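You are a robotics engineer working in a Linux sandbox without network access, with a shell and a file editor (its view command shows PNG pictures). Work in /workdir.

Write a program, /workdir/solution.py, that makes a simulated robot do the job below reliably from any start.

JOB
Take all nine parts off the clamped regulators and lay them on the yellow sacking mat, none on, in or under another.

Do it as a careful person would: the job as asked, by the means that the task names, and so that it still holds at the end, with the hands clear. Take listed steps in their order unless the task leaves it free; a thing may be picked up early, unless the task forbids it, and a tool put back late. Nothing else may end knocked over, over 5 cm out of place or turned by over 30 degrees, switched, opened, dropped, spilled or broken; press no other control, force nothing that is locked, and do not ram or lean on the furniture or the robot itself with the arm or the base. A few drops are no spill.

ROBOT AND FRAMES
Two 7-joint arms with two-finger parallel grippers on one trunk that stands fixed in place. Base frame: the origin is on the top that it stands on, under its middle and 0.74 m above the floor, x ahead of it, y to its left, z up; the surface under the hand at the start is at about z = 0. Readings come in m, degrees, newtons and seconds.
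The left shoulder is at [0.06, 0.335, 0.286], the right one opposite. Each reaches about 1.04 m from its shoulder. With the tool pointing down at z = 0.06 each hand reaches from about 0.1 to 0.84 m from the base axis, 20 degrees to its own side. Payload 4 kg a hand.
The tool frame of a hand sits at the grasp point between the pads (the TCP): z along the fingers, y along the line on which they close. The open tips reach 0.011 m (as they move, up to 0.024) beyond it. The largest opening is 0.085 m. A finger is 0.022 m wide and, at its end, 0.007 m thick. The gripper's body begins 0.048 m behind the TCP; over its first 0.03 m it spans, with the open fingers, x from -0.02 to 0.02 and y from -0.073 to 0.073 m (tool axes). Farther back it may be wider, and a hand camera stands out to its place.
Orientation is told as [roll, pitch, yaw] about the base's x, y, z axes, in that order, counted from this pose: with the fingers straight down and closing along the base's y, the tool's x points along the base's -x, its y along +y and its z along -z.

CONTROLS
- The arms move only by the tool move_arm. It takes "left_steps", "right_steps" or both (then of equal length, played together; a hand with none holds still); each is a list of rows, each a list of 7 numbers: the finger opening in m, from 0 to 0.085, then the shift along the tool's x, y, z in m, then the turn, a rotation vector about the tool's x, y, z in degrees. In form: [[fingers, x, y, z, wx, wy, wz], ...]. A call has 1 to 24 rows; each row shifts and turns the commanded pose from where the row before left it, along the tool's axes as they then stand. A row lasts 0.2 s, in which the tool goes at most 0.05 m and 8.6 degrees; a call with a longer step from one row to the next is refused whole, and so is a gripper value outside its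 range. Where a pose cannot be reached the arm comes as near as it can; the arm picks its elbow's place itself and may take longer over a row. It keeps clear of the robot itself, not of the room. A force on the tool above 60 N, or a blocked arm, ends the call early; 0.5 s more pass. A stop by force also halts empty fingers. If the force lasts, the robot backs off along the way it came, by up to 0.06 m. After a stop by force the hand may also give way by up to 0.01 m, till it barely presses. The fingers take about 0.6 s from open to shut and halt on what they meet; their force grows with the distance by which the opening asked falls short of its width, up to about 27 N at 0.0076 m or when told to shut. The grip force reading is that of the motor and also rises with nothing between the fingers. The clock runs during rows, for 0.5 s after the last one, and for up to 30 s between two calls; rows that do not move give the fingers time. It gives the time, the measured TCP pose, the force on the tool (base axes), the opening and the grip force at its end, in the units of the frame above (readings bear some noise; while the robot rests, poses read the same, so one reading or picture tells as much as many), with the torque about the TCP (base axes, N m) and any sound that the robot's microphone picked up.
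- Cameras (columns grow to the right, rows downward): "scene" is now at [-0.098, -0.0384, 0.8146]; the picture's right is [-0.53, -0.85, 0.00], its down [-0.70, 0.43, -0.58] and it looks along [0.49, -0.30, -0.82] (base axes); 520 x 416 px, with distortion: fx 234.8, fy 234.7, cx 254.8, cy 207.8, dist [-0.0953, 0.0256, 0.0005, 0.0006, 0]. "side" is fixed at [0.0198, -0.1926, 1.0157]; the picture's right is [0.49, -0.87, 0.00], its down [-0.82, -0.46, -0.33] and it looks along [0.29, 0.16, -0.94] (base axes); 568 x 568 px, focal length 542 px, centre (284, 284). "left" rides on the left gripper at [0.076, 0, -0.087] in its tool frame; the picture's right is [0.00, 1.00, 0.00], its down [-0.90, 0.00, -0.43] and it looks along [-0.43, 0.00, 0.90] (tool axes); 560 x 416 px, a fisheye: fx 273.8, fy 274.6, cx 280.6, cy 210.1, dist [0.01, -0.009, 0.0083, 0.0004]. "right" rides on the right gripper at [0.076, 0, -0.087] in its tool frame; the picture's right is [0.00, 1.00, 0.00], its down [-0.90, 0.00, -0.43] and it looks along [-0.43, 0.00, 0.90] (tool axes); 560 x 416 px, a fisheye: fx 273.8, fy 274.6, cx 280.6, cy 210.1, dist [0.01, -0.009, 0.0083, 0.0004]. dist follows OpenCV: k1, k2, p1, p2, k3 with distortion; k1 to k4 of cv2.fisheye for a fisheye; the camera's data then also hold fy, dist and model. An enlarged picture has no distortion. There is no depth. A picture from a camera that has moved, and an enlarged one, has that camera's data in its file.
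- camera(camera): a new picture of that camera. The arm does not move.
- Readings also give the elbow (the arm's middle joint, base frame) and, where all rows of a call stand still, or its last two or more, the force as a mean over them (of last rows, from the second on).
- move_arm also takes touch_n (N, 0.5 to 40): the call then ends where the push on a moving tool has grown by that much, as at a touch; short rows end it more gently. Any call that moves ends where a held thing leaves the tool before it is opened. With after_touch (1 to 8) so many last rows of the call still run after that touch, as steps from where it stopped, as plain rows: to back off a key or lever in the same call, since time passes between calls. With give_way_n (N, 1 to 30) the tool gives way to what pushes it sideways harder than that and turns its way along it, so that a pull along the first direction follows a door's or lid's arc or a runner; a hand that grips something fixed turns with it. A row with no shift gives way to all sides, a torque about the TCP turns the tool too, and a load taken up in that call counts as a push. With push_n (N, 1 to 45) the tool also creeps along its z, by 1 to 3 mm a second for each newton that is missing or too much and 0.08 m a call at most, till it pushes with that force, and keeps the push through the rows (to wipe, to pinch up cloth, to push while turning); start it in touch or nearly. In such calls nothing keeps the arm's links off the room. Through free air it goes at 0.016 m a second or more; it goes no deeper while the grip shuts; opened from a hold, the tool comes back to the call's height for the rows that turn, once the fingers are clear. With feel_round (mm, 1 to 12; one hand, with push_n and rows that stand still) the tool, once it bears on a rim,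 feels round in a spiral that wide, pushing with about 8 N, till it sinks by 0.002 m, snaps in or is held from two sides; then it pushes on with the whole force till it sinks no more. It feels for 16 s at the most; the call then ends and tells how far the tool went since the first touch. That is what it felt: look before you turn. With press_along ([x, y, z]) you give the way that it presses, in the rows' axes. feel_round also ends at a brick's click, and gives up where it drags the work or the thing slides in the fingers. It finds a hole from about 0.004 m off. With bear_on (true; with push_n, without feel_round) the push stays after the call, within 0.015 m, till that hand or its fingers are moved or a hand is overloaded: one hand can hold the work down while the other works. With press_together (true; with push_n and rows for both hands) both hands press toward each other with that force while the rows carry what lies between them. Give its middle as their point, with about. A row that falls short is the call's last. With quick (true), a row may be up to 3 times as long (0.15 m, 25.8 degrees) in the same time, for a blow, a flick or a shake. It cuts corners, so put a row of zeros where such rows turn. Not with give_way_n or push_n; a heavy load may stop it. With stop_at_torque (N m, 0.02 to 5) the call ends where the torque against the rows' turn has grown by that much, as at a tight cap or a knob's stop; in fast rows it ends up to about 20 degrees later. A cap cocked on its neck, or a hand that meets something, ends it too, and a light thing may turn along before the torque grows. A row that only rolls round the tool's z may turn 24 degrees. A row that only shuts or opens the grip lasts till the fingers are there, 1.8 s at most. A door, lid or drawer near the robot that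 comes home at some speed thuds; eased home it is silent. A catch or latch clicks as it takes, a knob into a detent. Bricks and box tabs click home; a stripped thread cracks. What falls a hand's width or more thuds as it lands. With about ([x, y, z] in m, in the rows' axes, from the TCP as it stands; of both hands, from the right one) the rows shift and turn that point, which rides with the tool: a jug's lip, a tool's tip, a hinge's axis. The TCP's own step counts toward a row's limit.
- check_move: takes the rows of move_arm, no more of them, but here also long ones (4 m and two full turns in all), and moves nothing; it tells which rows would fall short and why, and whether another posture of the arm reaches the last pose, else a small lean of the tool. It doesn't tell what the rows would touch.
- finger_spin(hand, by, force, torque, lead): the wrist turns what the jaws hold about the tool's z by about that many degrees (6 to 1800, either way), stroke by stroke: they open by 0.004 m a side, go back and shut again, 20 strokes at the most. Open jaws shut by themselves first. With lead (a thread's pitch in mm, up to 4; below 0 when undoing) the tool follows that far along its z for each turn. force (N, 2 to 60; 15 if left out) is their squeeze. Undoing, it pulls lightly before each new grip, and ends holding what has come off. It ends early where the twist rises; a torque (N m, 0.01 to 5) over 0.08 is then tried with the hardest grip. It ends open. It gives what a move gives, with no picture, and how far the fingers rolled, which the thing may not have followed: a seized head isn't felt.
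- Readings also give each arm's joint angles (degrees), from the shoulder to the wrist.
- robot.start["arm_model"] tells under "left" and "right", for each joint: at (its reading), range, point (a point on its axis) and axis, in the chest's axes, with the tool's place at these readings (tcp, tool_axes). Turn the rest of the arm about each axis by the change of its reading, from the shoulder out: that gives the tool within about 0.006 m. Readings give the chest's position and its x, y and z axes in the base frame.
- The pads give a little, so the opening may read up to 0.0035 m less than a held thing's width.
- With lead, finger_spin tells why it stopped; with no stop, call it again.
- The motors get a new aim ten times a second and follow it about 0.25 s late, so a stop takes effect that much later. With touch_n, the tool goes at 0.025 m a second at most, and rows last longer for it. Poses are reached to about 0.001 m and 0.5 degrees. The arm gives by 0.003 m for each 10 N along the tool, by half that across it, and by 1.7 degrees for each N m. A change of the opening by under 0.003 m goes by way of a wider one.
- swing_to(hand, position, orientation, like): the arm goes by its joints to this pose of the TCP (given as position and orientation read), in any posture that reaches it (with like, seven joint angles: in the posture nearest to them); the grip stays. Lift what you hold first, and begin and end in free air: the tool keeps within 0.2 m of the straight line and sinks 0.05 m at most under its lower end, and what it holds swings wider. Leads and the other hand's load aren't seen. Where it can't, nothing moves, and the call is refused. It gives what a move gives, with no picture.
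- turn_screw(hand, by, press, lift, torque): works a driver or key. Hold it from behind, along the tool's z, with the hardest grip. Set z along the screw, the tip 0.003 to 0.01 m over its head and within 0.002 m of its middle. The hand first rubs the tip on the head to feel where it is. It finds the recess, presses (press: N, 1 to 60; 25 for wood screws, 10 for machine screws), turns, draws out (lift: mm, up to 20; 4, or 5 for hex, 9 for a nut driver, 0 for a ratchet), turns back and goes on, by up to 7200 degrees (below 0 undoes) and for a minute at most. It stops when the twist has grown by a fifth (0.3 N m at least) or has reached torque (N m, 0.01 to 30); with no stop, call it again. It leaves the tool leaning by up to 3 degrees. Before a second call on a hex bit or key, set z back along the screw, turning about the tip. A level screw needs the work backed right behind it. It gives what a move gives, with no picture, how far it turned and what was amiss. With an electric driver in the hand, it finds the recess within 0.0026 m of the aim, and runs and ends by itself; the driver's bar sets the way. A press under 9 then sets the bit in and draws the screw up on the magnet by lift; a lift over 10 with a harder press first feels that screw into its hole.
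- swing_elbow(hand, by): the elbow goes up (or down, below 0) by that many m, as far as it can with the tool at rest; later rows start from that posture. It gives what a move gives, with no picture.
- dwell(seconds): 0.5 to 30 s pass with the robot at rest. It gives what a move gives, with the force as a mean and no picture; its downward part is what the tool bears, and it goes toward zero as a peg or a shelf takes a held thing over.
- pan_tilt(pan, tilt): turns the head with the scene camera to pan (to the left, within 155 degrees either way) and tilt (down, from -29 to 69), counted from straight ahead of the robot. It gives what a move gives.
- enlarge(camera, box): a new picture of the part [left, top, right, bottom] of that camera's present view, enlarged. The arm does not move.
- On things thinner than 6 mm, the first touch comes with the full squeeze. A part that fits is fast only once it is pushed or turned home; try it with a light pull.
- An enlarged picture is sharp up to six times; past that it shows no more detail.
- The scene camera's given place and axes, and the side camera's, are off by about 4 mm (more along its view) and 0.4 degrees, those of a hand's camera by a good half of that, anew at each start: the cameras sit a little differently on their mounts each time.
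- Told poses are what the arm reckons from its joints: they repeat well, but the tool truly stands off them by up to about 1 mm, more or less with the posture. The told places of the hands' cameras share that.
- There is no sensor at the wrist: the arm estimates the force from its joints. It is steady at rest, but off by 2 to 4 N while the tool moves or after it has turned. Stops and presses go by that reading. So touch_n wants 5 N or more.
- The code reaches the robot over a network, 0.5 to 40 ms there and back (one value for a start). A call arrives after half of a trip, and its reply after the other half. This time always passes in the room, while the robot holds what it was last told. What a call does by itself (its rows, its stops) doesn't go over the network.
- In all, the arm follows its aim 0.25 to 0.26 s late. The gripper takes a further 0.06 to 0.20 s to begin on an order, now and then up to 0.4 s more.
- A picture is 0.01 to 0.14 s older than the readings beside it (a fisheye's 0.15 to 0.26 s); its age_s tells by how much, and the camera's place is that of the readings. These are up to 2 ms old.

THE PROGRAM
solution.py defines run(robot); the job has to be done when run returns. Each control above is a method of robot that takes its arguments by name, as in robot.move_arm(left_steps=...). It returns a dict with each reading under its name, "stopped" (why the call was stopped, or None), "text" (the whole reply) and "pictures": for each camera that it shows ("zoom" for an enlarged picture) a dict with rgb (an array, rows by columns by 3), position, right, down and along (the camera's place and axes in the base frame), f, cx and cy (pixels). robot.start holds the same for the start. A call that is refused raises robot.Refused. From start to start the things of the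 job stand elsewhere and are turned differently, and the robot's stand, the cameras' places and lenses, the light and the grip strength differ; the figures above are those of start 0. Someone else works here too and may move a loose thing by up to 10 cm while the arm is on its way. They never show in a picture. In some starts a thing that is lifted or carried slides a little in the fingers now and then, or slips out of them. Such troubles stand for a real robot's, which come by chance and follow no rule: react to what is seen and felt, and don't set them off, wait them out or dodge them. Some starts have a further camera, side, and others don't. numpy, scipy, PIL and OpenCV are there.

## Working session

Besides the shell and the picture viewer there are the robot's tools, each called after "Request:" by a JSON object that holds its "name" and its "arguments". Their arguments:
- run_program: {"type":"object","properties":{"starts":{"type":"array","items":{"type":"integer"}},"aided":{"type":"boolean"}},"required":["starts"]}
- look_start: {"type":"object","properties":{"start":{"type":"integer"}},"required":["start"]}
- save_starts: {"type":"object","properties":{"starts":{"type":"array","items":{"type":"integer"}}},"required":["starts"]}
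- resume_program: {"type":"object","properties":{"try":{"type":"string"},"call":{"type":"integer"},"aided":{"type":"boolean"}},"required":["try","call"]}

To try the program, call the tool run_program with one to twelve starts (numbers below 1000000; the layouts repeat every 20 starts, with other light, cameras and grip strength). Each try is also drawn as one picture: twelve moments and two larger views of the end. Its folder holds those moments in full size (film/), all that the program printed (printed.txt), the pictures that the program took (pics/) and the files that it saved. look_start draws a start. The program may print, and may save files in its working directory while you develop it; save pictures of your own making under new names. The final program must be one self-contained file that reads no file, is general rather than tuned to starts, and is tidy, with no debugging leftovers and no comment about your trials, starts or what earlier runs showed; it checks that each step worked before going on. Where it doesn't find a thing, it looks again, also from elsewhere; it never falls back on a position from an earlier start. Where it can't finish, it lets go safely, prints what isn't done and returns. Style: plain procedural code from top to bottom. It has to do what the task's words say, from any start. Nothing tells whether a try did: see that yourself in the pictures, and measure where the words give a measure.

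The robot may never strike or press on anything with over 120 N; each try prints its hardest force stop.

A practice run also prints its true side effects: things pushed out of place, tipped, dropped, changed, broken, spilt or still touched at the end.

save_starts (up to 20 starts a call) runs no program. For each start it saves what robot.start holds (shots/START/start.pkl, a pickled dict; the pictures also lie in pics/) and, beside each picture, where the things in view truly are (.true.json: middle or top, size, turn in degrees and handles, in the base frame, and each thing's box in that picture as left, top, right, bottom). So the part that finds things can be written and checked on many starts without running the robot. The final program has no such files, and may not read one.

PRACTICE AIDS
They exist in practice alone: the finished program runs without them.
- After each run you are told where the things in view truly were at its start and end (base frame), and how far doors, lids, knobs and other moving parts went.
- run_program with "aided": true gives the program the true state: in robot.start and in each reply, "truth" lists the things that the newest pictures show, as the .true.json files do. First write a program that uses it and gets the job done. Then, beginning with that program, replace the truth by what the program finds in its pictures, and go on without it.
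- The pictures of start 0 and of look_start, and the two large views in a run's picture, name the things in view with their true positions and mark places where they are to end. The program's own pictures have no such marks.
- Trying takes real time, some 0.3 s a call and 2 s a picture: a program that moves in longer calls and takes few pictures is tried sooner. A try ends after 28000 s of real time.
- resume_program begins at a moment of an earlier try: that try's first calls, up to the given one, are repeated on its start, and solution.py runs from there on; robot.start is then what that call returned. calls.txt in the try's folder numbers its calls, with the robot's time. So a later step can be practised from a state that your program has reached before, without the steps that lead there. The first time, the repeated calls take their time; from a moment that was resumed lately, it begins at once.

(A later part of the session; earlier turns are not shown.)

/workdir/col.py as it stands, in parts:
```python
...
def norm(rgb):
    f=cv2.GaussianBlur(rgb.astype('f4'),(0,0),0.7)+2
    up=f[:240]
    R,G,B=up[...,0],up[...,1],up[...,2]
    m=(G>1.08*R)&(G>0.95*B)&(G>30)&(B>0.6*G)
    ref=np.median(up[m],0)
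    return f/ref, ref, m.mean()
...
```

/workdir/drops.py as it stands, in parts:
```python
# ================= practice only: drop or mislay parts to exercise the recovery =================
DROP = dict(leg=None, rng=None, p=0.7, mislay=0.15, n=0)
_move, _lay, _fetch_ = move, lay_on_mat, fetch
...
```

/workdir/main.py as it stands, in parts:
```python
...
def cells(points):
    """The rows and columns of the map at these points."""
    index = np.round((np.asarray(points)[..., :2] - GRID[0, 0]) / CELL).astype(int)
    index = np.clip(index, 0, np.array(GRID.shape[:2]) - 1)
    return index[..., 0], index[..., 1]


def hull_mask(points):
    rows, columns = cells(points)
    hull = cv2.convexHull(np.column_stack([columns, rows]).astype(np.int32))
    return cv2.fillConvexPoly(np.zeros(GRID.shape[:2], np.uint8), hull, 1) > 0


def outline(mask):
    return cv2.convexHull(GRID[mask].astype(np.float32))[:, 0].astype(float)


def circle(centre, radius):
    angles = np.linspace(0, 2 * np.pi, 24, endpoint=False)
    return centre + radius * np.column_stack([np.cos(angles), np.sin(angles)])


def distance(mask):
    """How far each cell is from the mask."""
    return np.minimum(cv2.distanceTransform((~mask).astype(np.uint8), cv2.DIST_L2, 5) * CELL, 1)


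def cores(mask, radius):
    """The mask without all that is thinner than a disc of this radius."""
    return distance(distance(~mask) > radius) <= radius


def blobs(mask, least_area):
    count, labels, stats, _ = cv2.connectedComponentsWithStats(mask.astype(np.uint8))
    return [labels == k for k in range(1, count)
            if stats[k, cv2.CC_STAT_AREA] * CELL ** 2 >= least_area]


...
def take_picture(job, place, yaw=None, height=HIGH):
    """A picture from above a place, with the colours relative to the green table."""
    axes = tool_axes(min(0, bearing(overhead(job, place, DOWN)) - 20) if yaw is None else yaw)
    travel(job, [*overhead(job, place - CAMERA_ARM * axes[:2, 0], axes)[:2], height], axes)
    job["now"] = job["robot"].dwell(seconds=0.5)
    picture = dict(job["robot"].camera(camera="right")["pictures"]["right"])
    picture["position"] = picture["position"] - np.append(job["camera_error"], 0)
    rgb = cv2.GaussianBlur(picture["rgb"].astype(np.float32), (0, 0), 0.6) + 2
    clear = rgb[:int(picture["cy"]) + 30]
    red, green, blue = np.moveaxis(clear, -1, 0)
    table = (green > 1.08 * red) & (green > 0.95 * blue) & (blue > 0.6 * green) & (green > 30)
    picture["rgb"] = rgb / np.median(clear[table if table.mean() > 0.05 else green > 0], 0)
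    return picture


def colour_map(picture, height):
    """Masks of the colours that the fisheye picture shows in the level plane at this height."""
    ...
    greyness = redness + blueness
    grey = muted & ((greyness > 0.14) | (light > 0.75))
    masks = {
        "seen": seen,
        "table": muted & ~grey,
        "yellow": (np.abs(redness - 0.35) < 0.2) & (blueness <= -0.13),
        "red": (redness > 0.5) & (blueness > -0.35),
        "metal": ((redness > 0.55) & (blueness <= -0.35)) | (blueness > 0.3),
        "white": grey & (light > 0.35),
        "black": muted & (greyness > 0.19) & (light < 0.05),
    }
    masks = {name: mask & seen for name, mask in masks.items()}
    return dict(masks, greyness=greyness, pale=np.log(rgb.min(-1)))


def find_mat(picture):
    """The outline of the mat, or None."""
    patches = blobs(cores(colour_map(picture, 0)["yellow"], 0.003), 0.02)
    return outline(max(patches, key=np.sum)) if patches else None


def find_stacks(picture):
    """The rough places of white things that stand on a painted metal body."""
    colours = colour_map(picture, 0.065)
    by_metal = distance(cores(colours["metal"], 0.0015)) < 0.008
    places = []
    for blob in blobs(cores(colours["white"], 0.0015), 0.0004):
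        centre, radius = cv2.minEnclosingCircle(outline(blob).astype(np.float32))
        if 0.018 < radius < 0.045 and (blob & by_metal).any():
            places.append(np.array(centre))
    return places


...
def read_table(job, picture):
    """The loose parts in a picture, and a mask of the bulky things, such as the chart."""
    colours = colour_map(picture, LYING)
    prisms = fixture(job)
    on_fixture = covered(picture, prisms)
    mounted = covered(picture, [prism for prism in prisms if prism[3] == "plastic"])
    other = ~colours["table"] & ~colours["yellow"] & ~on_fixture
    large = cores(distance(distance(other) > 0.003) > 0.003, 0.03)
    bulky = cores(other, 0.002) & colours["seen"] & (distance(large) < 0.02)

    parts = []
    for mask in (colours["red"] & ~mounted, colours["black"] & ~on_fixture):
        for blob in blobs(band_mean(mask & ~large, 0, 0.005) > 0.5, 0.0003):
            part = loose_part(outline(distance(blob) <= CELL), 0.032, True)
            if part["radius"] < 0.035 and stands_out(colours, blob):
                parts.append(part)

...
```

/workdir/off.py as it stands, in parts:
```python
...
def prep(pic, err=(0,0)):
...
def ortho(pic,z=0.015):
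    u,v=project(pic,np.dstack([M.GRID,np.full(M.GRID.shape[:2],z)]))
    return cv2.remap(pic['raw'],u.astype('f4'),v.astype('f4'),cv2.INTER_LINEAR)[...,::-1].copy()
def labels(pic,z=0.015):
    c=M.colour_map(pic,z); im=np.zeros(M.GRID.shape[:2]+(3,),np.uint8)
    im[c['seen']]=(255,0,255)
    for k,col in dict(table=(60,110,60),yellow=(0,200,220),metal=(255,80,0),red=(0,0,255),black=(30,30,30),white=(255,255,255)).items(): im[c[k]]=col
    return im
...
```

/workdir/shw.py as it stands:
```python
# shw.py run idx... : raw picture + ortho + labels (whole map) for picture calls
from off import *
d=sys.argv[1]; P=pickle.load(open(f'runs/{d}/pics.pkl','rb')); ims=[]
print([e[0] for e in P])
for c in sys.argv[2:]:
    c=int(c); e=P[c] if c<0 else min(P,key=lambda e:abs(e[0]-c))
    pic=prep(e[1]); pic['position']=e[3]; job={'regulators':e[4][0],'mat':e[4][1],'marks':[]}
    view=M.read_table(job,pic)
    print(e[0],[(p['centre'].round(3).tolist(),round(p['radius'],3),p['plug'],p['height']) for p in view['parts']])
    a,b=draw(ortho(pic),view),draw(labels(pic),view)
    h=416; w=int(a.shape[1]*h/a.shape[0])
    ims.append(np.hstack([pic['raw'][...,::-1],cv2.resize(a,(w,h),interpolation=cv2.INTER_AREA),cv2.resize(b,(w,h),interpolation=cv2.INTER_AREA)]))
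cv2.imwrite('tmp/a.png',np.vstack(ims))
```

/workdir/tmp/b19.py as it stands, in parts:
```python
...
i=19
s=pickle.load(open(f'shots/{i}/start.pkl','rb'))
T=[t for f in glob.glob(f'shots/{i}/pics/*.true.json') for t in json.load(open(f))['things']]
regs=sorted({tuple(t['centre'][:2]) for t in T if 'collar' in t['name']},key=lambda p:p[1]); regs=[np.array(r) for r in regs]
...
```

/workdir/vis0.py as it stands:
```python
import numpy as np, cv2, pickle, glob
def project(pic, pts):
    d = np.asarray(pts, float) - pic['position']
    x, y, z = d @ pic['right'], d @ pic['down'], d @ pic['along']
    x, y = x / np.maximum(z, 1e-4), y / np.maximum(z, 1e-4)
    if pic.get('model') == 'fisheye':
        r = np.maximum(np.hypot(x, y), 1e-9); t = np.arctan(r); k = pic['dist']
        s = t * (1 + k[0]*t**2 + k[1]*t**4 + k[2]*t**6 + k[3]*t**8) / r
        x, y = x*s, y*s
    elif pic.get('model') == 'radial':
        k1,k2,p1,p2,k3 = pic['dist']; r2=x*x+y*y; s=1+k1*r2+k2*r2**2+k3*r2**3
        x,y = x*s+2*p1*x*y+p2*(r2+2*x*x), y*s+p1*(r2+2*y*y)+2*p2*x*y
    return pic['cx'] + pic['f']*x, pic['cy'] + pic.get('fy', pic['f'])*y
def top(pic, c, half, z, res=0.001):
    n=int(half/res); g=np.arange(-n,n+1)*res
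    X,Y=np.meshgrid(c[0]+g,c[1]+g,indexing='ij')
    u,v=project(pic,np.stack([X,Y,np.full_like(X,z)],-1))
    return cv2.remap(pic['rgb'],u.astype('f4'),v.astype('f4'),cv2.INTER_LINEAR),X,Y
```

Request:
{"name": "run_program", "arguments": {"starts": [104,113,100,106,111,114,115,118], "aided": true}}

```text
start 104: the program ran to its end; ended at 78 s after 63 calls; force stops 0; side effects: none; picture: runs/014_start104/film.png
truly, at the start (base frame, m): yellow sacking mat top [0.285, -0.16, 0.0], turned -90.0 degrees; cream neck collar middle [0.225, 0.263, 0.053], turned -90.0 degrees; cream neck collar middle [0.225, 0.165, 0.053], turned -90.0 degrees; cream neck collar middle [0.225, 0.067, 0.053], turned -90.0 degrees; white lock ring middle [0.225, 0.263, 0.069], turned -90.0 degrees; white lock ring middle [0.225, 0.165, 0.069], turned -90.0 degrees; white lock ring middle [0.225, 0.067, 0.069], turned -90.0 degrees; red dust plug middle [0.225, 0.263, 0.083], turned -90.0 degrees; black dust plug middle [0.225, 0.165, 0.083], turned -90.0 degrees; red dust plug middle [0.225, 0.067, 0.083], turned -90.0 degrees; stripping chart middle [0.518, 0.09, 0.132], turned -94.0 degrees; clamped regulators middle [0.225, 0.165, 0.04], turned -90.0 degrees
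truly, at the end (base frame, m): yellow sacking mat top [0.285, -0.16, 0.0], turned -90.0 degrees; cream neck collar middle [0.225, 0.263, 0.053], turned -90.0 degrees; cream neck collar middle [0.225, 0.165, 0.053], turned -90.0 degrees; cream neck collar middle [0.225, 0.067, 0.053], turned -90.0 degrees; white lock ring middle [0.225, 0.263, 0.069], turned -90.0 degrees; white lock ring middle [0.225, 0.165, 0.069], turned -90.0 degrees; white lock ring middle [0.225, 0.067, 0.069], turned -90.0 degrees; red dust plug middle [0.225, 0.263, 0.083], turned -90.0 degrees; black dust plug middle [0.225, 0.165, 0.083], turned -90.0 degrees; red dust plug middle [0.225, 0.067, 0.083], turned -90.0 degrees; stripping chart middle [0.518, 0.09, 0.132], turned -94.0 degrees; clamped regulators middle [0.225, 0.165, 0.04], turned -90.0 degrees
found [] regs [[0.2249, 0.0653], [0.2248, 0.163], [0.2249, 0.2613]]
Done: all 9 parts lie apart on the mat.
{'elbow': -0.3311, 'calls': 63, 'force': 2.3769728648009427} time 78.0

start 113: the program ran to its end; ended at 77 s after 63 calls; force stops 0; side effects: none; picture: runs/014_start113/film.png
truly, at the start (base frame, m): yellow sacking mat top [0.335, -0.16, 0.0], turned -90.0 degrees; cream neck collar middle [0.275, 0.263, 0.053], turned -90.0 degrees; cream neck collar middle [0.275, 0.165, 0.053], turned -90.0 degrees; cream neck collar middle [0.275, 0.067, 0.053], turned -90.0 degrees; white lock ring middle [0.275, 0.263, 0.069], turned -90.0 degrees; white lock ring middle [0.275, 0.165, 0.069], turned -90.0 degrees; white lock ring middle [0.275, 0.067, 0.069], turned -90.0 degrees; red dust plug middle [0.275, 0.263, 0.083], turned -90.0 degrees; black dust plug middle [0.275, 0.165, 0.083], turned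 -90.0 degrees; red dust plug middle [0.275, 0.067, 0.083], turned -90.0 degrees; stripping chart middle [0.606, 0.082, 0.132], turned -86.0 degrees; clamped regulators middle [0.275, 0.165, 0.04], turned -90.0 degrees
truly, at the end (base frame, m): yellow sacking mat top [0.335, -0.16, 0.0], turned -90.0 degrees; cream neck collar middle [0.275, 0.263, 0.053], turned -90.0 degrees; cream neck collar middle [0.275, 0.165, 0.053], turned -90.0 degrees; cream neck collar middle [0.275, 0.067, 0.053], turned -90.0 degrees; white lock ring middle [0.275, 0.263, 0.069], turned -90.0 degrees; white lock ring middle [0.275, 0.165, 0.069], turned -90.0 degrees; white lock ring middle [0.275, 0.067, 0.069], turned -90.0 degrees; red dust plug middle [0.275, 0.263, 0.083], turned -90.0 degrees; black dust plug middle [0.275, 0.165, 0.083], turned -90.0 degrees; red dust plug middle [0.275, 0.067, 0.083], turned -90.0 degrees; clamped regulators middle [0.275, 0.165, 0.04], turned -90.0 degrees; stripping chart middle [0.606, 0.082, 0.132], turned -86.0 degrees
found [] regs [[0.2767, 0.0672], [0.2765, 0.165], [0.2767, 0.2628]]
Done: all 9 parts lie apart on the mat.
{'elbow': -0.3312, 'calls': 63, 'force': 5.140038910358559} time 76.8

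start 100: the program ran to its end; ended at 85 s after 66 calls; force stops 0; side effects: none; picture: runs/014_start100/film.png
truly, at the start (base frame, m): yellow sacking mat top [0.335, -0.31, 0.0], turned -90.0 degrees; cream neck collar middle [0.275, 0.113, 0.053], turned -90.0 degrees; cream neck collar middle [0.275, 0.015, 0.053], turned -90.0 degrees; cream neck collar middle [0.275, -0.083, 0.053], turned -90.0 degrees; white lock ring middle [0.275, 0.113, 0.069], turned -90.0 degrees; white lock ring middle [0.275, 0.015, 0.069], turned -90.0 degrees; white lock ring middle [0.275, -0.083, 0.069], turned -90.0 degrees; red dust plug middle [0.275, 0.113, 0.083], turned -90.0 degrees; black dust plug middle [0.275, 0.015, 0.083], turned -90.0 degrees; red dust plug middle [0.275, -0.083, 0.083], turned -90.0 degrees; stripping chart middle [0.603, -0.069, 0.132], turned -97.0 degrees; clamped regulators middle [0.275, 0.015, 0.04], turned -90.0 degrees
truly, at the end (base frame, m): yellow sacking mat top [0.335, -0.31, 0.0], turned -90.0 degrees; cream neck collar middle [0.275, 0.113, 0.053], turned -90.0 degrees; cream neck collar middle [0.275, 0.015, 0.053], turned -90.0 degrees; cream neck collar middle [0.275, -0.083, 0.053], turned -90.0 degrees; white lock ring middle [0.275, 0.113, 0.069], turned -90.0 degrees; white lock ring middle [0.275, 0.015, 0.069], turned -90.0 degrees; white lock ring middle [0.275, -0.083, 0.069], turned -90.0 degrees; red dust plug middle [0.275, 0.113, 0.083], turned -90.0 degrees; black dust plug middle [0.275, 0.015, 0.083], turned -90.0 degrees; red dust plug middle [0.275, -0.083, 0.083], turned -90.0 degrees; clamped regulators middle [0.275, 0.015, 0.04], turned -90.0 degrees; stripping chart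 middle [0.603, -0.069, 0.132], turned -97.0 degrees
found [(43, [0.1495, 0.404], 0.017, False)] regs [[0.2755, -0.0832], [0.2755, 0.0143], [0.2755, 0.1118]]
Done: all 9 parts lie apart on the mat.
{'elbow': -0.479, 'calls': 66, 'force': 5.273518749374083, 'swing_to': 1} time 84.8

start 106: the program ran to its end; ended at 81 s after 66 calls; force stops 0; side effects: none; picture: runs/014_start106/film.png
truly, at the start (base frame, m): yellow sacking mat top [0.335, -0.21, 0.0], turned -90.0 degrees; cream neck collar middle [0.275, 0.213, 0.053], turned -90.0 degrees; cream neck collar middle [0.275, 0.115, 0.053], turned -90.0 degrees; cream neck collar middle [0.275, 0.017, 0.053], turned -90.0 degrees; white lock ring middle [0.275, 0.213, 0.069], turned -90.0 degrees; white lock ring middle [0.275, 0.115, 0.069], turned -90.0 degrees; white lock ring middle [0.275, 0.017, 0.069], turned -90.0 degrees; red dust plug middle [0.275, 0.213, 0.083], turned -90.0 degrees; black dust plug middle [0.275, 0.115, 0.083], turned -90.0 degrees; red dust plug middle [0.275, 0.017, 0.083], turned -90.0 degrees; stripping chart middle [0.584, 0.036, 0.132], turned -88.0 degrees; clamped regulators middle [0.275, 0.115, 0.04], turned -90.0 degrees
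truly, at the end (base frame, m): yellow sacking mat top [0.335, -0.21, 0.0], turned -90.0 degrees; cream neck collar middle [0.275, 0.213, 0.053], turned -90.0 degrees; cream neck collar middle [0.275, 0.115, 0.053], turned -90.0 degrees; cream neck collar middle [0.275, 0.017, 0.053], turned -90.0 degrees; white lock ring middle [0.275, 0.213, 0.069], turned -90.0 degrees; white lock ring middle [0.275, 0.115, 0.069], turned -90.0 degrees; white lock ring middle [0.275, 0.017, 0.069], turned -90.0 degrees; red dust plug middle [0.275, 0.213, 0.083], turned -90.0 degrees; black dust plug middle [0.275, 0.115, 0.083], turned -90.0 degrees; red dust plug middle [0.275, 0.017, 0.083], turned -90.0 degrees; clamped regulators middle [0.275, 0.115, 0.04], turned -90.0 degrees; stripping chart middle [0.584, 0.036, 0.132], turned -88.0 degrees
found [] regs [[0.2745, 0.0148], [0.275, 0.1133], [0.275, 0.2118]]
Done: all 9 parts lie apart on the mat.
{'elbow': -0.331, 'calls': 66, 'force': 8.616843969807043, 'warn': 3, 'swing_elbow': 3} time 80.7

start 111: the program ran to its end; ended at 77 s after 63 calls; force stops 0; side effects: none; picture: runs/014_start111/film.png
truly, at the start (base frame, m): yellow sacking mat top [0.335, -0.21, 0.0], turned -90.0 degrees; cream neck collar middle [0.275, 0.213, 0.053], turned -90.0 degrees; cream neck collar middle [0.275, 0.115, 0.053], turned -90.0 degrees; cream neck collar middle [0.275, 0.017, 0.053], turned -90.0 degrees; white lock ring middle [0.275, 0.213, 0.069], turned -90.0 degrees; white lock ring middle [0.275, 0.115, 0.069], turned -90.0 degrees; white lock ring middle [0.275, 0.017, 0.069], turned -90.0 degrees; red dust plug middle [0.275, 0.213, 0.083], turned -90.0 degrees; black dust plug middle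 [0.275, 0.115, 0.083], turned -90.0 degrees; red dust plug middle [0.275, 0.017, 0.083], turned -90.0 degrees; stripping chart middle [0.613, 0.024, 0.132], turned -86.0 degrees; clamped regulators middle [0.275, 0.115, 0.04], turned -90.0 degrees
truly, at the end (base frame, m): yellow sacking mat top [0.335, -0.21, 0.0], turned -90.0 degrees; cream neck collar middle [0.275, 0.213, 0.053], turned -90.0 degrees; cream neck collar middle [0.275, 0.115, 0.053], turned -90.0 degrees; cream neck collar middle [0.275, 0.017, 0.053], turned -90.0 degrees; white lock ring middle [0.275, 0.213, 0.069], turned -90.0 degrees; white lock ring middle [0.275, 0.115, 0.069], turned -90.0 degrees; white lock ring middle [0.275, 0.017, 0.069], turned -90.0 degrees; red dust plug middle [0.275, 0.213, 0.083], turned -90.0 degrees; black dust plug middle [0.275, 0.115, 0.083], turned -90.0 degrees; red dust plug middle [0.275, 0.017, 0.083], turned -90.0 degrees; clamped regulators middle [0.275, 0.115, 0.04], turned -90.0 degrees; stripping chart middle [0.613, 0.024, 0.132], turned -86.0 degrees
found [] regs [[0.2758, 0.0173], [0.2758, 0.1153], [0.2759, 0.2129]]
Done: all 9 parts lie apart on the mat.
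{'elbow': -0.3288, 'calls': 63, 'force': 5.762811813689564} time 76.9

start 114: the program ran to its end; ended at 79 s after 63 calls; force stops 0; side effects: none; picture: runs/014_start114/film.png
truly, at the start (base frame, m): yellow sacking mat top [0.335, -0.21, 0.0], turned -90.0 degrees; cream neck collar middle [0.275, 0.213, 0.053], turned -90.0 degrees; cream neck collar middle [0.275, 0.115, 0.053], turned -90.0 degrees; cream neck collar middle [0.275, 0.017, 0.053], turned -90.0 degrees; white lock ring middle [0.275, 0.213, 0.069], turned -90.0 degrees; white lock ring middle [0.275, 0.115, 0.069], turned -90.0 degrees; white lock ring middle [0.275, 0.017, 0.069], turned -90.0 degrees; red dust plug middle [0.275, 0.213, 0.083], turned -90.0 degrees; black dust plug middle [0.275, 0.115, 0.083], turned -90.0 degrees; red dust plug middle [0.275, 0.017, 0.083], turned -90.0 degrees; stripping chart middle [0.597, 0.076, 0.132], turned -90.0 degrees; clamped regulators middle [0.275, 0.115, 0.04], turned -90.0 degrees
truly, at the end (base frame, m): yellow sacking mat top [0.335, -0.21, 0.0], turned -90.0 degrees; cream neck collar middle [0.275, 0.213, 0.053], turned -90.0 degrees; cream neck collar middle [0.275, 0.115, 0.053], turned -90.0 degrees; cream neck collar middle [0.275, 0.017, 0.053], turned -90.0 degrees; white lock ring middle [0.275, 0.213, 0.069], turned -90.0 degrees; white lock ring middle [0.275, 0.115, 0.069], turned -90.0 degrees; white lock ring middle [0.275, 0.017, 0.069], turned -90.0 degrees; red dust plug middle [0.275, 0.213, 0.083], turned -90.0 degrees; black dust plug middle [0.275, 0.115, 0.083], turned -90.0 degrees; red dust plug middle [0.275, 0.017, 0.083], turned -90.0 degrees; clamped regulators middle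 [0.275, 0.115, 0.04], turned -90.0 degrees; stripping chart middle [0.597, 0.076, 0.132], turned -90.0 degrees
found [] regs [[0.2739, 0.0169], [0.2738, 0.1148], [0.2739, 0.2129]]
Done: all 9 parts lie apart on the mat.
{'elbow': -0.3319, 'calls': 63, 'force': 8.411301920630361} time 79.1

start 115: the program ran to its end; ended at 75 s after 64 calls; force stops 0; side effects: none; picture: runs/014_start115/film.png
truly, at the start (base frame, m): yellow sacking mat top [0.335, -0.21, 0.0], turned -90.0 degrees; cream neck collar middle [0.275, 0.213, 0.053], turned -90.0 degrees; cream neck collar middle [0.275, 0.115, 0.053], turned -90.0 degrees; cream neck collar middle [0.275, 0.017, 0.053], turned -90.0 degrees; white lock ring middle [0.275, 0.213, 0.069], turned -90.0 degrees; white lock ring middle [0.275, 0.115, 0.069], turned -90.0 degrees; white lock ring middle [0.275, 0.017, 0.069], turned -90.0 degrees; red dust plug middle [0.275, 0.213, 0.083], turned -90.0 degrees; black dust plug middle [0.275, 0.115, 0.083], turned -90.0 degrees; red dust plug middle [0.275, 0.017, 0.083], turned -90.0 degrees; clamped regulators middle [0.275, 0.115, 0.04], turned -90.0 degrees; stripping chart middle [0.619, 0.062, 0.132], turned -90.0 degrees
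truly, at the end (base frame, m): yellow sacking mat top [0.335, -0.21, 0.0], turned -90.0 degrees; cream neck collar middle [0.275, 0.213, 0.053], turned -90.0 degrees; cream neck collar middle [0.275, 0.115, 0.053], turned -90.0 degrees; cream neck collar middle [0.275, 0.017, 0.053], turned -90.0 degrees; white lock ring middle [0.275, 0.213, 0.069], turned -90.0 degrees; white lock ring middle [0.275, 0.115, 0.069], turned -90.0 degrees; white lock ring middle [0.275, 0.017, 0.069], turned -90.0 degrees; red dust plug middle [0.275, 0.213, 0.083], turned -90.0 degrees; black dust plug middle [0.275, 0.115, 0.083], turned -90.0 degrees; red dust plug middle [0.275, 0.017, 0.083], turned -90.0 degrees; clamped regulators middle [0.275, 0.115, 0.04], turned -90.0 degrees; stripping chart middle [0.619, 0.062, 0.132], turned -90.0 degrees
found [] regs [[0.2735, 0.0168], [0.2735, 0.1148], [0.2735, 0.2128]]
Done: all 9 parts lie apart on the mat.
{'elbow': -0.329, 'calls': 64, 'force': 4.528796749689701, 'warn': 1, 'swing_elbow': 1} time 75.3

start 118: the program ran to its end; ended at 76 s after 63 calls; force stops 0; side effects: none; picture: runs/014_start118/film.png
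truly, at the start (base frame, m): yellow sacking mat top [0.335, -0.21, 0.0], turned -90.0 degrees; cream neck collar middle [0.275, 0.213, 0.053], turned -90.0 degrees; cream neck collar middle [0.275, 0.115, 0.053], turned -90.0 degrees; cream neck collar middle [0.275, 0.017, 0.053], turned -90.0 degrees; white lock ring middle [0.275, 0.213, 0.069], turned -90.0 degrees; white lock ring middle [0.275, 0.115, 0.069], turned -90.0 degrees; white lock ring middle [0.275, 0.017, 0.069], turned -90.0 degrees; red dust plug middle [0.275, 0.213, 0.083], turned -90.0 degrees; black dust plug middle [0.275, 0.115, 0.083], turned -90.0 degrees; red dust plug middle [0.275, 0.017, 0.083], turned -90.0 degrees; clamped regulators middle [0.275, 0.115, 0.04], turned -90.0 degrees; stripping chart middle [0.613, 0.09, 0.132], turned -95.0 degrees
truly, at the end (base frame, m): yellow sacking mat top [0.335, -0.21, 0.0], turned -90.0 degrees; cream neck collar middle [0.275, 0.213, 0.053], turned -90.0 degrees; cream neck collar middle [0.275, 0.115, 0.053], turned -90.0 degrees; cream neck collar middle [0.275, 0.017, 0.053], turned -90.0 degrees; white lock ring middle [0.275, 0.213, 0.069], turned -90.0 degrees; white lock ring middle [0.275, 0.115, 0.069], turned -90.0 degrees; white lock ring middle [0.275, 0.017, 0.069], turned -90.0 degrees; red dust plug middle [0.275, 0.213, 0.083], turned -90.0 degrees; black dust plug middle [0.275, 0.115, 0.083], turned -90.0 degrees; red dust plug middle [0.275, 0.017, 0.083], turned -90.0 degrees; clamped regulators middle [0.275, 0.115, 0.04], turned -90.0 degrees; stripping chart middle [0.613, 0.09, 0.132], turned -95.0 degrees
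found [] regs [[0.274, 0.0174], [0.2743, 0.1156], [0.2738, 0.2136]]
Done: all 9 parts lie apart on the mat.
{'elbow': -0.3309, 'calls': 63, 'force': 2.7856776554368237} time 76.2
```

```bash
cd /workdir && python shw.py 014_start100 43 47
```

```text
[9, 12, 15, 18, 22, 27, 32, 36, 39, 43, 48, 52, 56, 59, 63, 66]
43 [([0.149, 0.404], 0.017, False, 0.045)]
48 []
```

View /workdir/tmp/a.png

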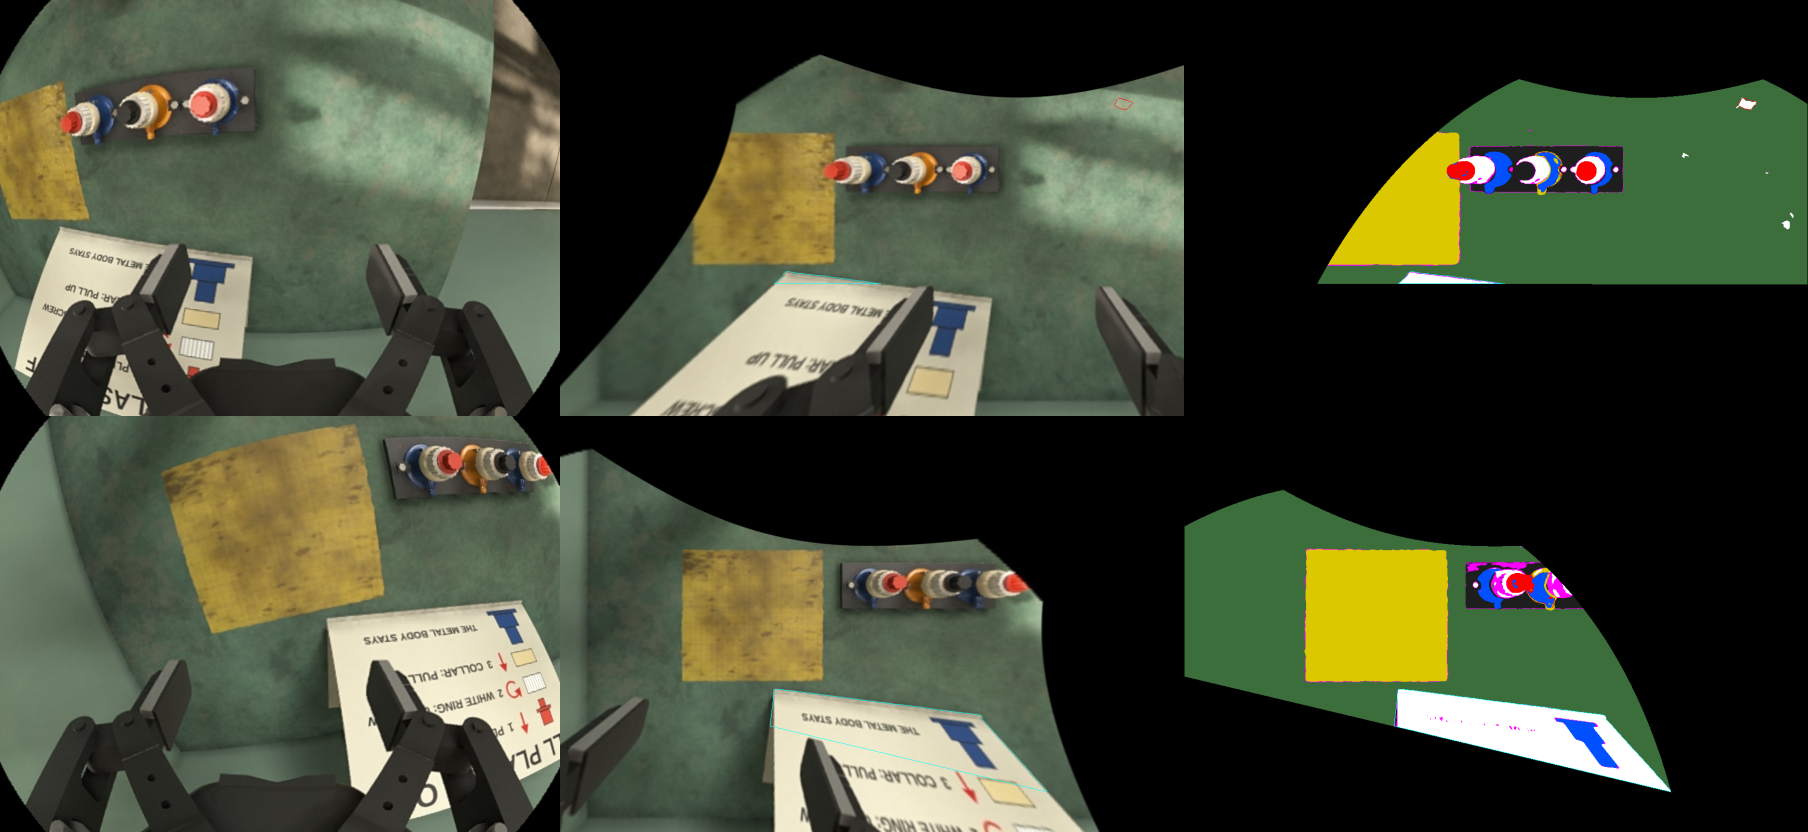

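Request:
{"name": "save_starts", "arguments": {"starts": [120,121,122,123,124,125,126,127,128,129,130,131,132,133,134,135,136,137,138,139]}}

```text
shots/120: start.pkl, pics/000_scene.true.json, pics/000_right.true.json, pics/000_left.true.json, pics/000_side.true.json
shots/121: start.pkl, pics/000_scene.true.json, pics/000_right.true.json, pics/000_left.true.json, pics/000_side.true.json
shots/122: start.pkl, pics/000_scene.true.json, pics/000_right.true.json, pics/000_left.true.json, pics/000_side.true.json
shots/123: start.pkl, pics/000_scene.true.json, pics/000_right.true.json, pics/000_left.true.json, pics/000_side.true.json
shots/124: start.pkl, pics/000_scene.true.json, pics/000_right.true.json, pics/000_left.true.json, pics/000_side.true.json
shots/125: start.pkl, pics/000_scene.true.json, pics/000_right.true.json, pics/000_left.true.json, pics/000_side.true.json
shots/126: start.pkl, pics/000_scene.true.json, pics/000_right.true.json, pics/000_left.true.json, pics/000_side.true.json
shots/127: start.pkl, pics/000_scene.true.json, pics/000_right.true.json, pics/000_left.true.json, pics/000_side.true.json
shots/128: start.pkl, pics/000_scene.true.json, pics/000_right.true.json, pics/000_left.true.json, pics/000_side.true.json
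shots/129: start.pkl, pics/000_scene.true.json, pics/000_right.true.json, pics/000_left.true.json, pics/000_side.true.json
shots/130: start.pkl, pics/000_scene.true.json, pics/000_right.true.json, pics/000_left.true.json, pics/000_side.true.json
shots/131: start.pkl, pics/000_scene.true.json, pics/000_right.true.json, pics/000_left.true.json, pics/000_side.true.json
shots/132: start.pkl, pics/000_scene.true.json, pics/000_right.true.json, pics/000_left.true.json, pics/000_side.true.json
shots/133: start.pkl, pics/000_scene.true.json, pics/000_right.true.json, pics/000_left.true.json, pics/000_side.true.json
shots/134: start.pkl, pics/000_scene.true.json, pics/000_right.true.json, pics/000_left.true.json, pics/000_side.true.json
shots/135: start.pkl, pics/000_scene.true.json, pics/000_right.true.json, pics/000_left.true.json, pics/000_side.true.json
shots/136: start.pkl, pics/000_scene.true.json, pics/000_right.true.json, pics/000_left.true.json, pics/000_side.true.json
shots/137: start.pkl, pics/000_scene.true.json, pics/000_right.true.json, pics/000_left.true.json, pics/000_side.true.json
shots/138: start.pkl, pics/000_scene.true.json, pics/000_right.true.json, pics/000_left.true.json, pics/000_side.true.json
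shots/139: start.pkl, pics/000_scene.true.json, pics/000_right.true.json, pics/000_left.true.json, pics/000_side.true.json
```

Request:
{"name": "save_starts", "arguments": {"starts": [140,141,142,143,144,145,146,147,148,149,150,151,152,153,154,155,156,157,158,159]}}

```text
shots/140: start.pkl, pics/000_scene.true.json, pics/000_right.true.json, pics/000_left.true.json, pics/000_side.true.json
shots/141: start.pkl, pics/000_scene.true.json, pics/000_right.true.json, pics/000_left.true.json, pics/000_side.true.json
shots/142: start.pkl, pics/000_scene.true.json, pics/000_right.true.json, pics/000_left.true.json, pics/000_side.true.json
shots/143: start.pkl, pics/000_scene.true.json, pics/000_right.true.json, pics/000_left.true.json, pics/000_side.true.json
shots/144: start.pkl, pics/000_scene.true.json, pics/000_right.true.json, pics/000_left.true.json, pics/000_side.true.json
shots/145: start.pkl, pics/000_scene.true.json, pics/000_right.true.json, pics/000_left.true.json, pics/000_side.true.json
shots/146: start.pkl, pics/000_scene.true.json, pics/000_right.true.json, pics/000_left.true.json, pics/000_side.true.json
shots/147: start.pkl, pics/000_scene.true.json, pics/000_right.true.json, pics/000_left.true.json, pics/000_side.true.json
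shots/148: start.pkl, pics/000_scene.true.json, pics/000_right.true.json, pics/000_left.true.json, pics/000_side.true.json
shots/149: start.pkl, pics/000_scene.true.json, pics/000_right.true.json, pics/000_left.true.json, pics/000_side.true.json
shots/150: start.pkl, pics/000_scene.true.json, pics/000_right.true.json, pics/000_left.true.json, pics/000_side.true.json
shots/151: start.pkl, pics/000_scene.true.json, pics/000_right.true.json, pics/000_left.true.json, pics/000_side.true.json
shots/152: start.pkl, pics/000_scene.true.json, pics/000_right.true.json, pics/000_left.true.json, pics/000_side.true.json
shots/153: start.pkl, pics/000_scene.true.json, pics/000_right.true.json, pics/000_left.true.json, pics/000_side.true.json
shots/154: start.pkl, pics/000_scene.true.json, pics/000_right.true.json, pics/000_left.true.json, pics/000_side.true.json
shots/155: start.pkl, pics/000_scene.true.json, pics/000_right.true.json, pics/000_left.true.json, pics/000_side.true.json
shots/156: start.pkl, pics/000_scene.true.json, pics/000_right.true.json, pics/000_left.true.json, pics/000_side.true.json
shots/157: start.pkl, pics/000_scene.true.json, pics/000_right.true.json, pics/000_left.true.json, pics/000_side.true.json
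shots/158: start.pkl, pics/000_scene.true.json, pics/000_right.true.json, pics/000_left.true.json, pics/000_side.true.json
shots/159: start.pkl, pics/000_scene.true.json, pics/000_right.true.json, pics/000_left.true.json, pics/000_side.true.json
```

Request:
{"name": "save_starts", "arguments": {"starts": [160,161,162,163,164,165,166,167,168,169,170,171,172,173,174,175,176,177,178,179]}}

```text
shots/160: start.pkl, pics/000_scene.true.json, pics/000_right.true.json, pics/000_left.true.json, pics/000_side.true.json
shots/161: start.pkl, pics/000_scene.true.json, pics/000_right.true.json, pics/000_left.true.json, pics/000_side.true.json
shots/162: start.pkl, pics/000_scene.true.json, pics/000_right.true.json, pics/000_left.true.json, pics/000_side.true.json
shots/163: start.pkl, pics/000_scene.true.json, pics/000_right.true.json, pics/000_left.true.json, pics/000_side.true.json
shots/164: start.pkl, pics/000_scene.true.json, pics/000_right.true.json, pics/000_left.true.json, pics/000_side.true.json
shots/165: start.pkl, pics/000_scene.true.json, pics/000_right.true.json, pics/000_left.true.json, pics/000_side.true.json
shots/166: start.pkl, pics/000_scene.true.json, pics/000_right.true.json, pics/000_left.true.json, pics/000_side.true.json
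shots/167: start.pkl, pics/000_scene.true.json, pics/000_right.true.json, pics/000_left.true.json, pics/000_side.true.json
shots/168: start.pkl, pics/000_scene.true.json, pics/000_right.true.json, pics/000_left.true.json, pics/000_side.true.json
shots/169: start.pkl, pics/000_scene.true.json, pics/000_right.true.json, pics/000_left.true.json, pics/000_side.true.json
shots/170: start.pkl, pics/000_scene.true.json, pics/000_right.true.json, pics/000_left.true.json, pics/000_side.true.json
shots/171: start.pkl, pics/000_scene.true.json, pics/000_right.true.json, pics/000_left.true.json, pics/000_side.true.json
shots/172: start.pkl, pics/000_scene.true.json, pics/000_right.true.json, pics/000_left.true.json, pics/000_side.true.json
shots/173: start.pkl, pics/000_scene.true.json, pics/000_right.true.json, pics/000_left.true.json, pics/000_side.true.json
shots/174: start.pkl, pics/000_scene.true.json, pics/000_right.true.json, pics/000_left.true.json, pics/000_side.true.json
shots/175: start.pkl, pics/000_scene.true.json, pics/000_right.true.json, pics/000_left.true.json, pics/000_side.true.json
shots/176: start.pkl, pics/000_scene.true.json, pics/000_right.true.json, pics/000_left.true.json, pics/000_side.true.json
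shots/177: start.pkl, pics/000_scene.true.json, pics/000_right.true.json, pics/000_left.true.json, pics/000_side.true.json
shots/178: start.pkl, pics/000_scene.true.json, pics/000_right.true.json, pics/000_left.true.json, pics/000_side.true.json
shots/179: start.pkl, pics/000_scene.true.json, pics/000_right.true.json, pics/000_left.true.json, pics/000_side.true.json
```

```bash
cd /workdir && cat > t7.py <<'E'
# start pictures of many starts: montage + perception checks on both hand cameras
from off import *
import json,glob
ids=[int(a) for a in sys.argv[1:]] or list(range(120,180)); ims=[]
for i in ids:
    s=pickle.load(open(f'shots/{i}/start.pkl','rb'))
    T=[t for f in glob.glob(f'shots/{i}/pics/*.true.json') for t in json.load(open(f))['things']]
    regs=sorted({tuple(t['centre'][:2]) for t in T if 'collar' in t['name']},key=lambda p:p[1]); regs=[np.array(r) for r in regs]
    mt=np.array([t for t in T if 'mat' in t['name']][0]['top'][:2])
    job={'regulators':[{'place':r,'parts':list(M.PARTS)} for r in regs]}; notes=[]
    for cam in ('right','left'):
        pic=prep(s['pictures'][cam]); view=M.read_table(job,pic)
        near=[(p['centre'].round(2).tolist(),p['plug']) for p in view['parts']]
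        if near: notes.append((cam,'false',near))
        if cam=='right':
            mat=M.find_mat(pic); box=np.r_[mat.min(0)-mt,mat.max(0)-mt] if mat is not None else None
            if box is None or np.abs(box[1:]-[-0.144,0.134,0.144]).max()>0.006: notes.append(('mat',None if box is None else box.round(3).tolist()))
            b=view['bulky']&M.hull_mask(mt+np.array([[-.13,-.14],[-.13,.14],[.08,.14],[.08,-.14]]))
            if b.any(): notes.append(('bulky on mat',int(b.sum())))
        else:
            st=M.find_stacks(pic); vis=[r for r in regs if M.colour_map(pic,0.065)['seen'][M.cells(M.circle(r,0.035))].all()]
            miss=[r.tolist() for r in vis if not any(np.linalg.norm(r-q)<0.02 for q in st)]
            extra=[q.round(3).tolist() for q in st if min(np.linalg.norm(r-q) for r in regs)>0.02]
            if miss or extra: notes.append(('stacks',len(vis),miss,extra))
    if notes: print(i,notes,flush=True)
    im=cv2.resize(s['pictures']['right']['rgb'][:270,40:,::-1],(195,101),interpolation=cv2.INTER_AREA); cv2.putText(im,str(i),(2,14),0,0.5,(255,255,255)); ims.append(im)
while len(ims)%8: ims.append(ims[0]*0)
cv2.imwrite('tmp/a.png',np.vstack([np.hstack(ims[i:i+8]) for i in range(0,len(ims),8)]))
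E
python t7.py
```

```text
122 [('mat', [-0.133, -0.151, 0.136, 0.14]), ('bulky on mat', 9)]
123 [('bulky on mat', 1)]
124 [('mat', [-0.137, -0.15, 0.133, 0.141])]
127 [('bulky on mat', 1)]
135 [('bulky on mat', 1)]
137 [('mat', [-0.14, -0.146, 0.128, 0.143])]
139 [('bulky on mat', 1)]
142 [('bulky on mat', 6)]
144 [('mat', [-0.141, -0.151, 0.129, 0.14])]
145 [('bulky on mat', 3), ('stacks', 3, [[0.275, 0.115], [0.275, 0.213]], [])]
146 [('mat', [-0.121, -0.15, 0.135, 0.141])]
147 [('mat', [-0.129, -0.15, 0.132, 0.139])]
157 [('bulky on mat', 1)]
159 [('mat', [-0.134, -0.15, 0.135, 0.141]), ('bulky on mat', 1)]
161 [('bulky on mat', 1)]
162 [('mat', [-0.139, -0.153, 0.131, 0.137])]
163 [('bulky on mat', 1)]
164 [('bulky on mat', 7)]
166 [('bulky on mat', 1)]
169 [('mat', [-0.118, -0.151, 0.136, 0.142])]
171 [('mat', [-0.114, -0.15, 0.131, 0.143])]
172 [('bulky on mat', 2), ('stacks', 3, [[0.225, 0.213]], [])]
175 [('mat', [-0.128, -0.15, 0.133, 0.14])]
176 [('mat', [-0.088, -0.15, 0.133, 0.139]), ('bulky on mat', 1)]
177 [('bulky on mat', 3)]
179 [('mat', [-0.066, -0.152, 0.13, 0.141])]
```

View /workdir/tmp/a.png

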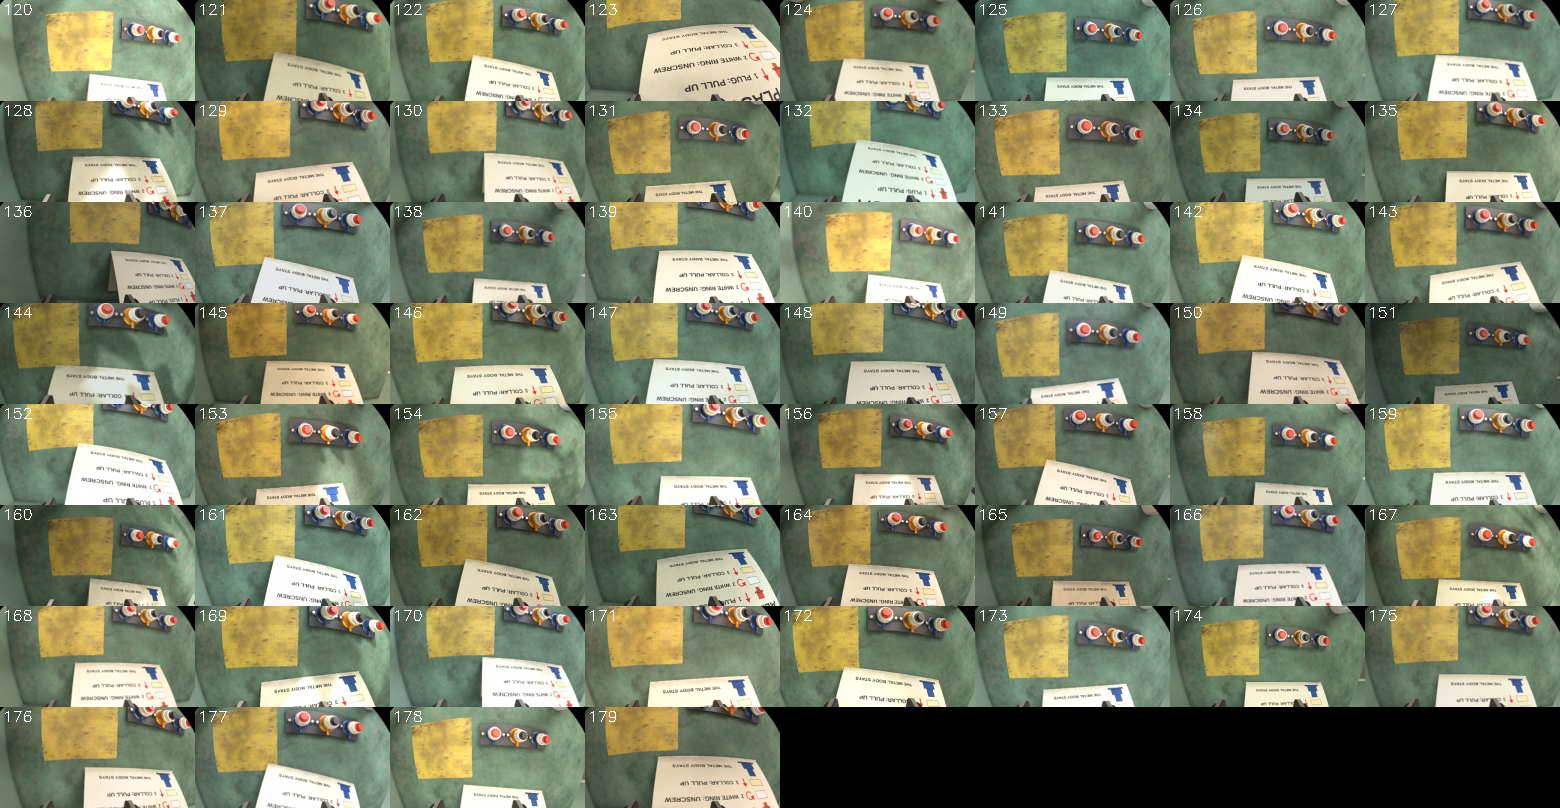

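```bash
cd /workdir && cat > tmp/b.py <<'E'
import sys; sys.path.insert(0,'.')
from off import *
ims=[]
for i,x in ((145,0.275),(172,0.225)):
    s=pickle.load(open(f'shots/{i}/start.pkl','rb')); pic=prep(s['pictures']['left'])
    r,c=M.cells(np.array([x,0.115])); sl=np.s_[r-80:r+80,c-190:c+190]
    ims.append(np.hstack([ortho(pic,0.065)[sl],labels(pic,0.065)[sl]])); print(pic['position'])
cv2.imwrite('tmp/a.png',cv2.resize(np.vstack(ims),None,fx=2,fy=2))
E
python tmp/b.py
```

```text
[0.3629 0.3209 0.4582]
[0.282  0.2895 0.4409]
```

View /workdir/tmp/a.png

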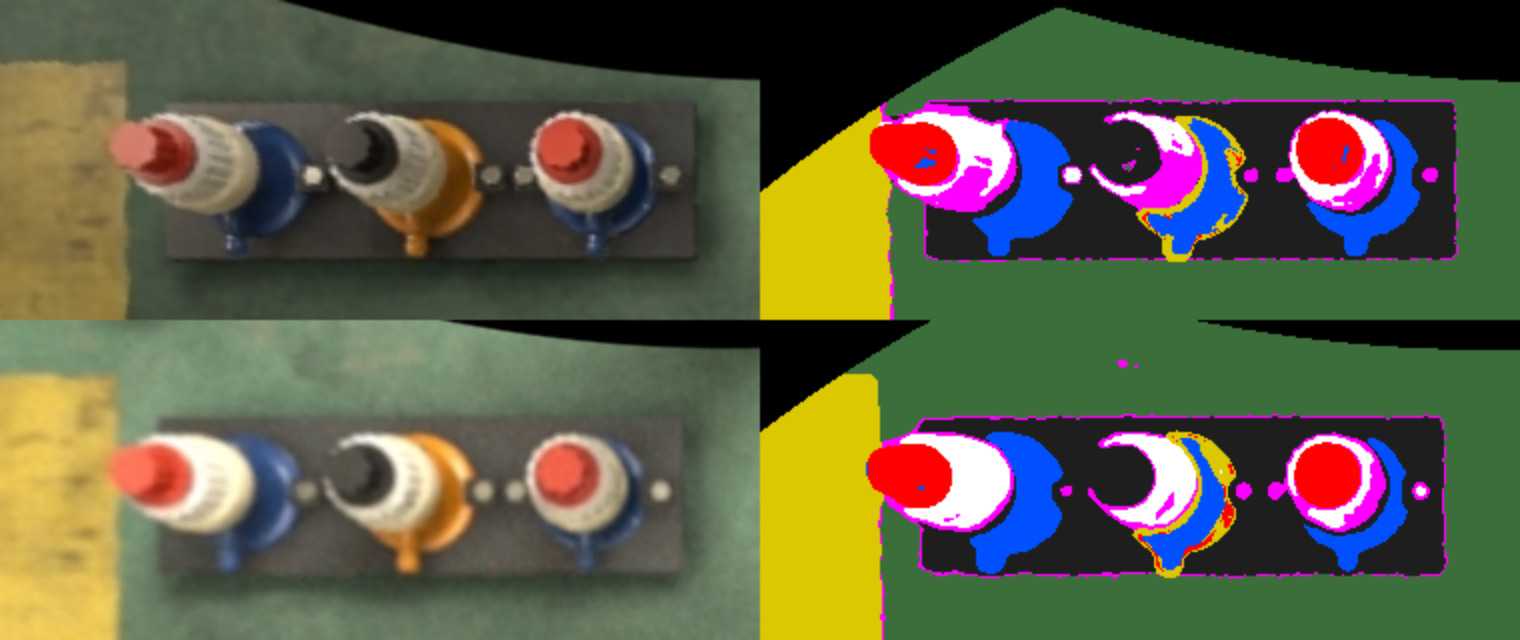

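```bash
cd /workdir && python - <<'E'
s=open('main.py').read()
def rep(a,b,n=1):
    global s
    assert s.count(a)==n,(a,s.count(a)); s=s.replace(a,b)
rep('''        "white": grey & (light > 0.35),
''','''        "white": grey & (light > 0.35),
        "shaded white": grey & (light > 0.15),
''')
rep('''    for blob in blobs(cores(colours["white"], 0.0015), 0.0004):
        centre, radius = cv2.minEnclosingCircle(outline(blob).astype(np.float32))
        if 0.018 < radius < 0.045 and (blob & by_metal).any():
            places.append(np.array(centre))
''','''    for white in (colours["white"], colours["shaded white"]):
        for blob in blobs(cores(white, 0.0015), 0.0004):
            centre, radius = cv2.minEnclosingCircle(outline(blob).astype(np.float32))
            if 0.018 < radius < 0.045 and (blob & by_metal).any():
                places.append(np.array(centre))
''')
rep('bulky = cores(other, 0.002) & colours["seen"] & (distance(large) < 0.02)','bulky = cores(other & colours["seen"], 0.002) & (distance(large) < 0.02)')
open('main.py','w').write(s)
t=open('t7.py').read().replace("or np.abs(box[1:]-[-0.144,0.134,0.144]).max()>0.006","or np.abs(box[1:]-[-0.144,0.134,0.144]).max()>0.01")
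open('t7.py','w').write(t)
E
python t7.py $(seq 0 19) $(seq 120 179); sed -i "s/p=0.7, mislay=0.15/p=0.45, mislay=0.15/" drops.py; cat main.py harness.py drops.py > solution.py
```

```text
19 [('bulky on mat', 163)]
142 [('stacks', 0, [], [[0.287, -0.014]])]
151 [('stacks', 0, [], [[0.309, 0.028]])]
177 [('stacks', 0, [], [[0.236, 0.034]])]
```

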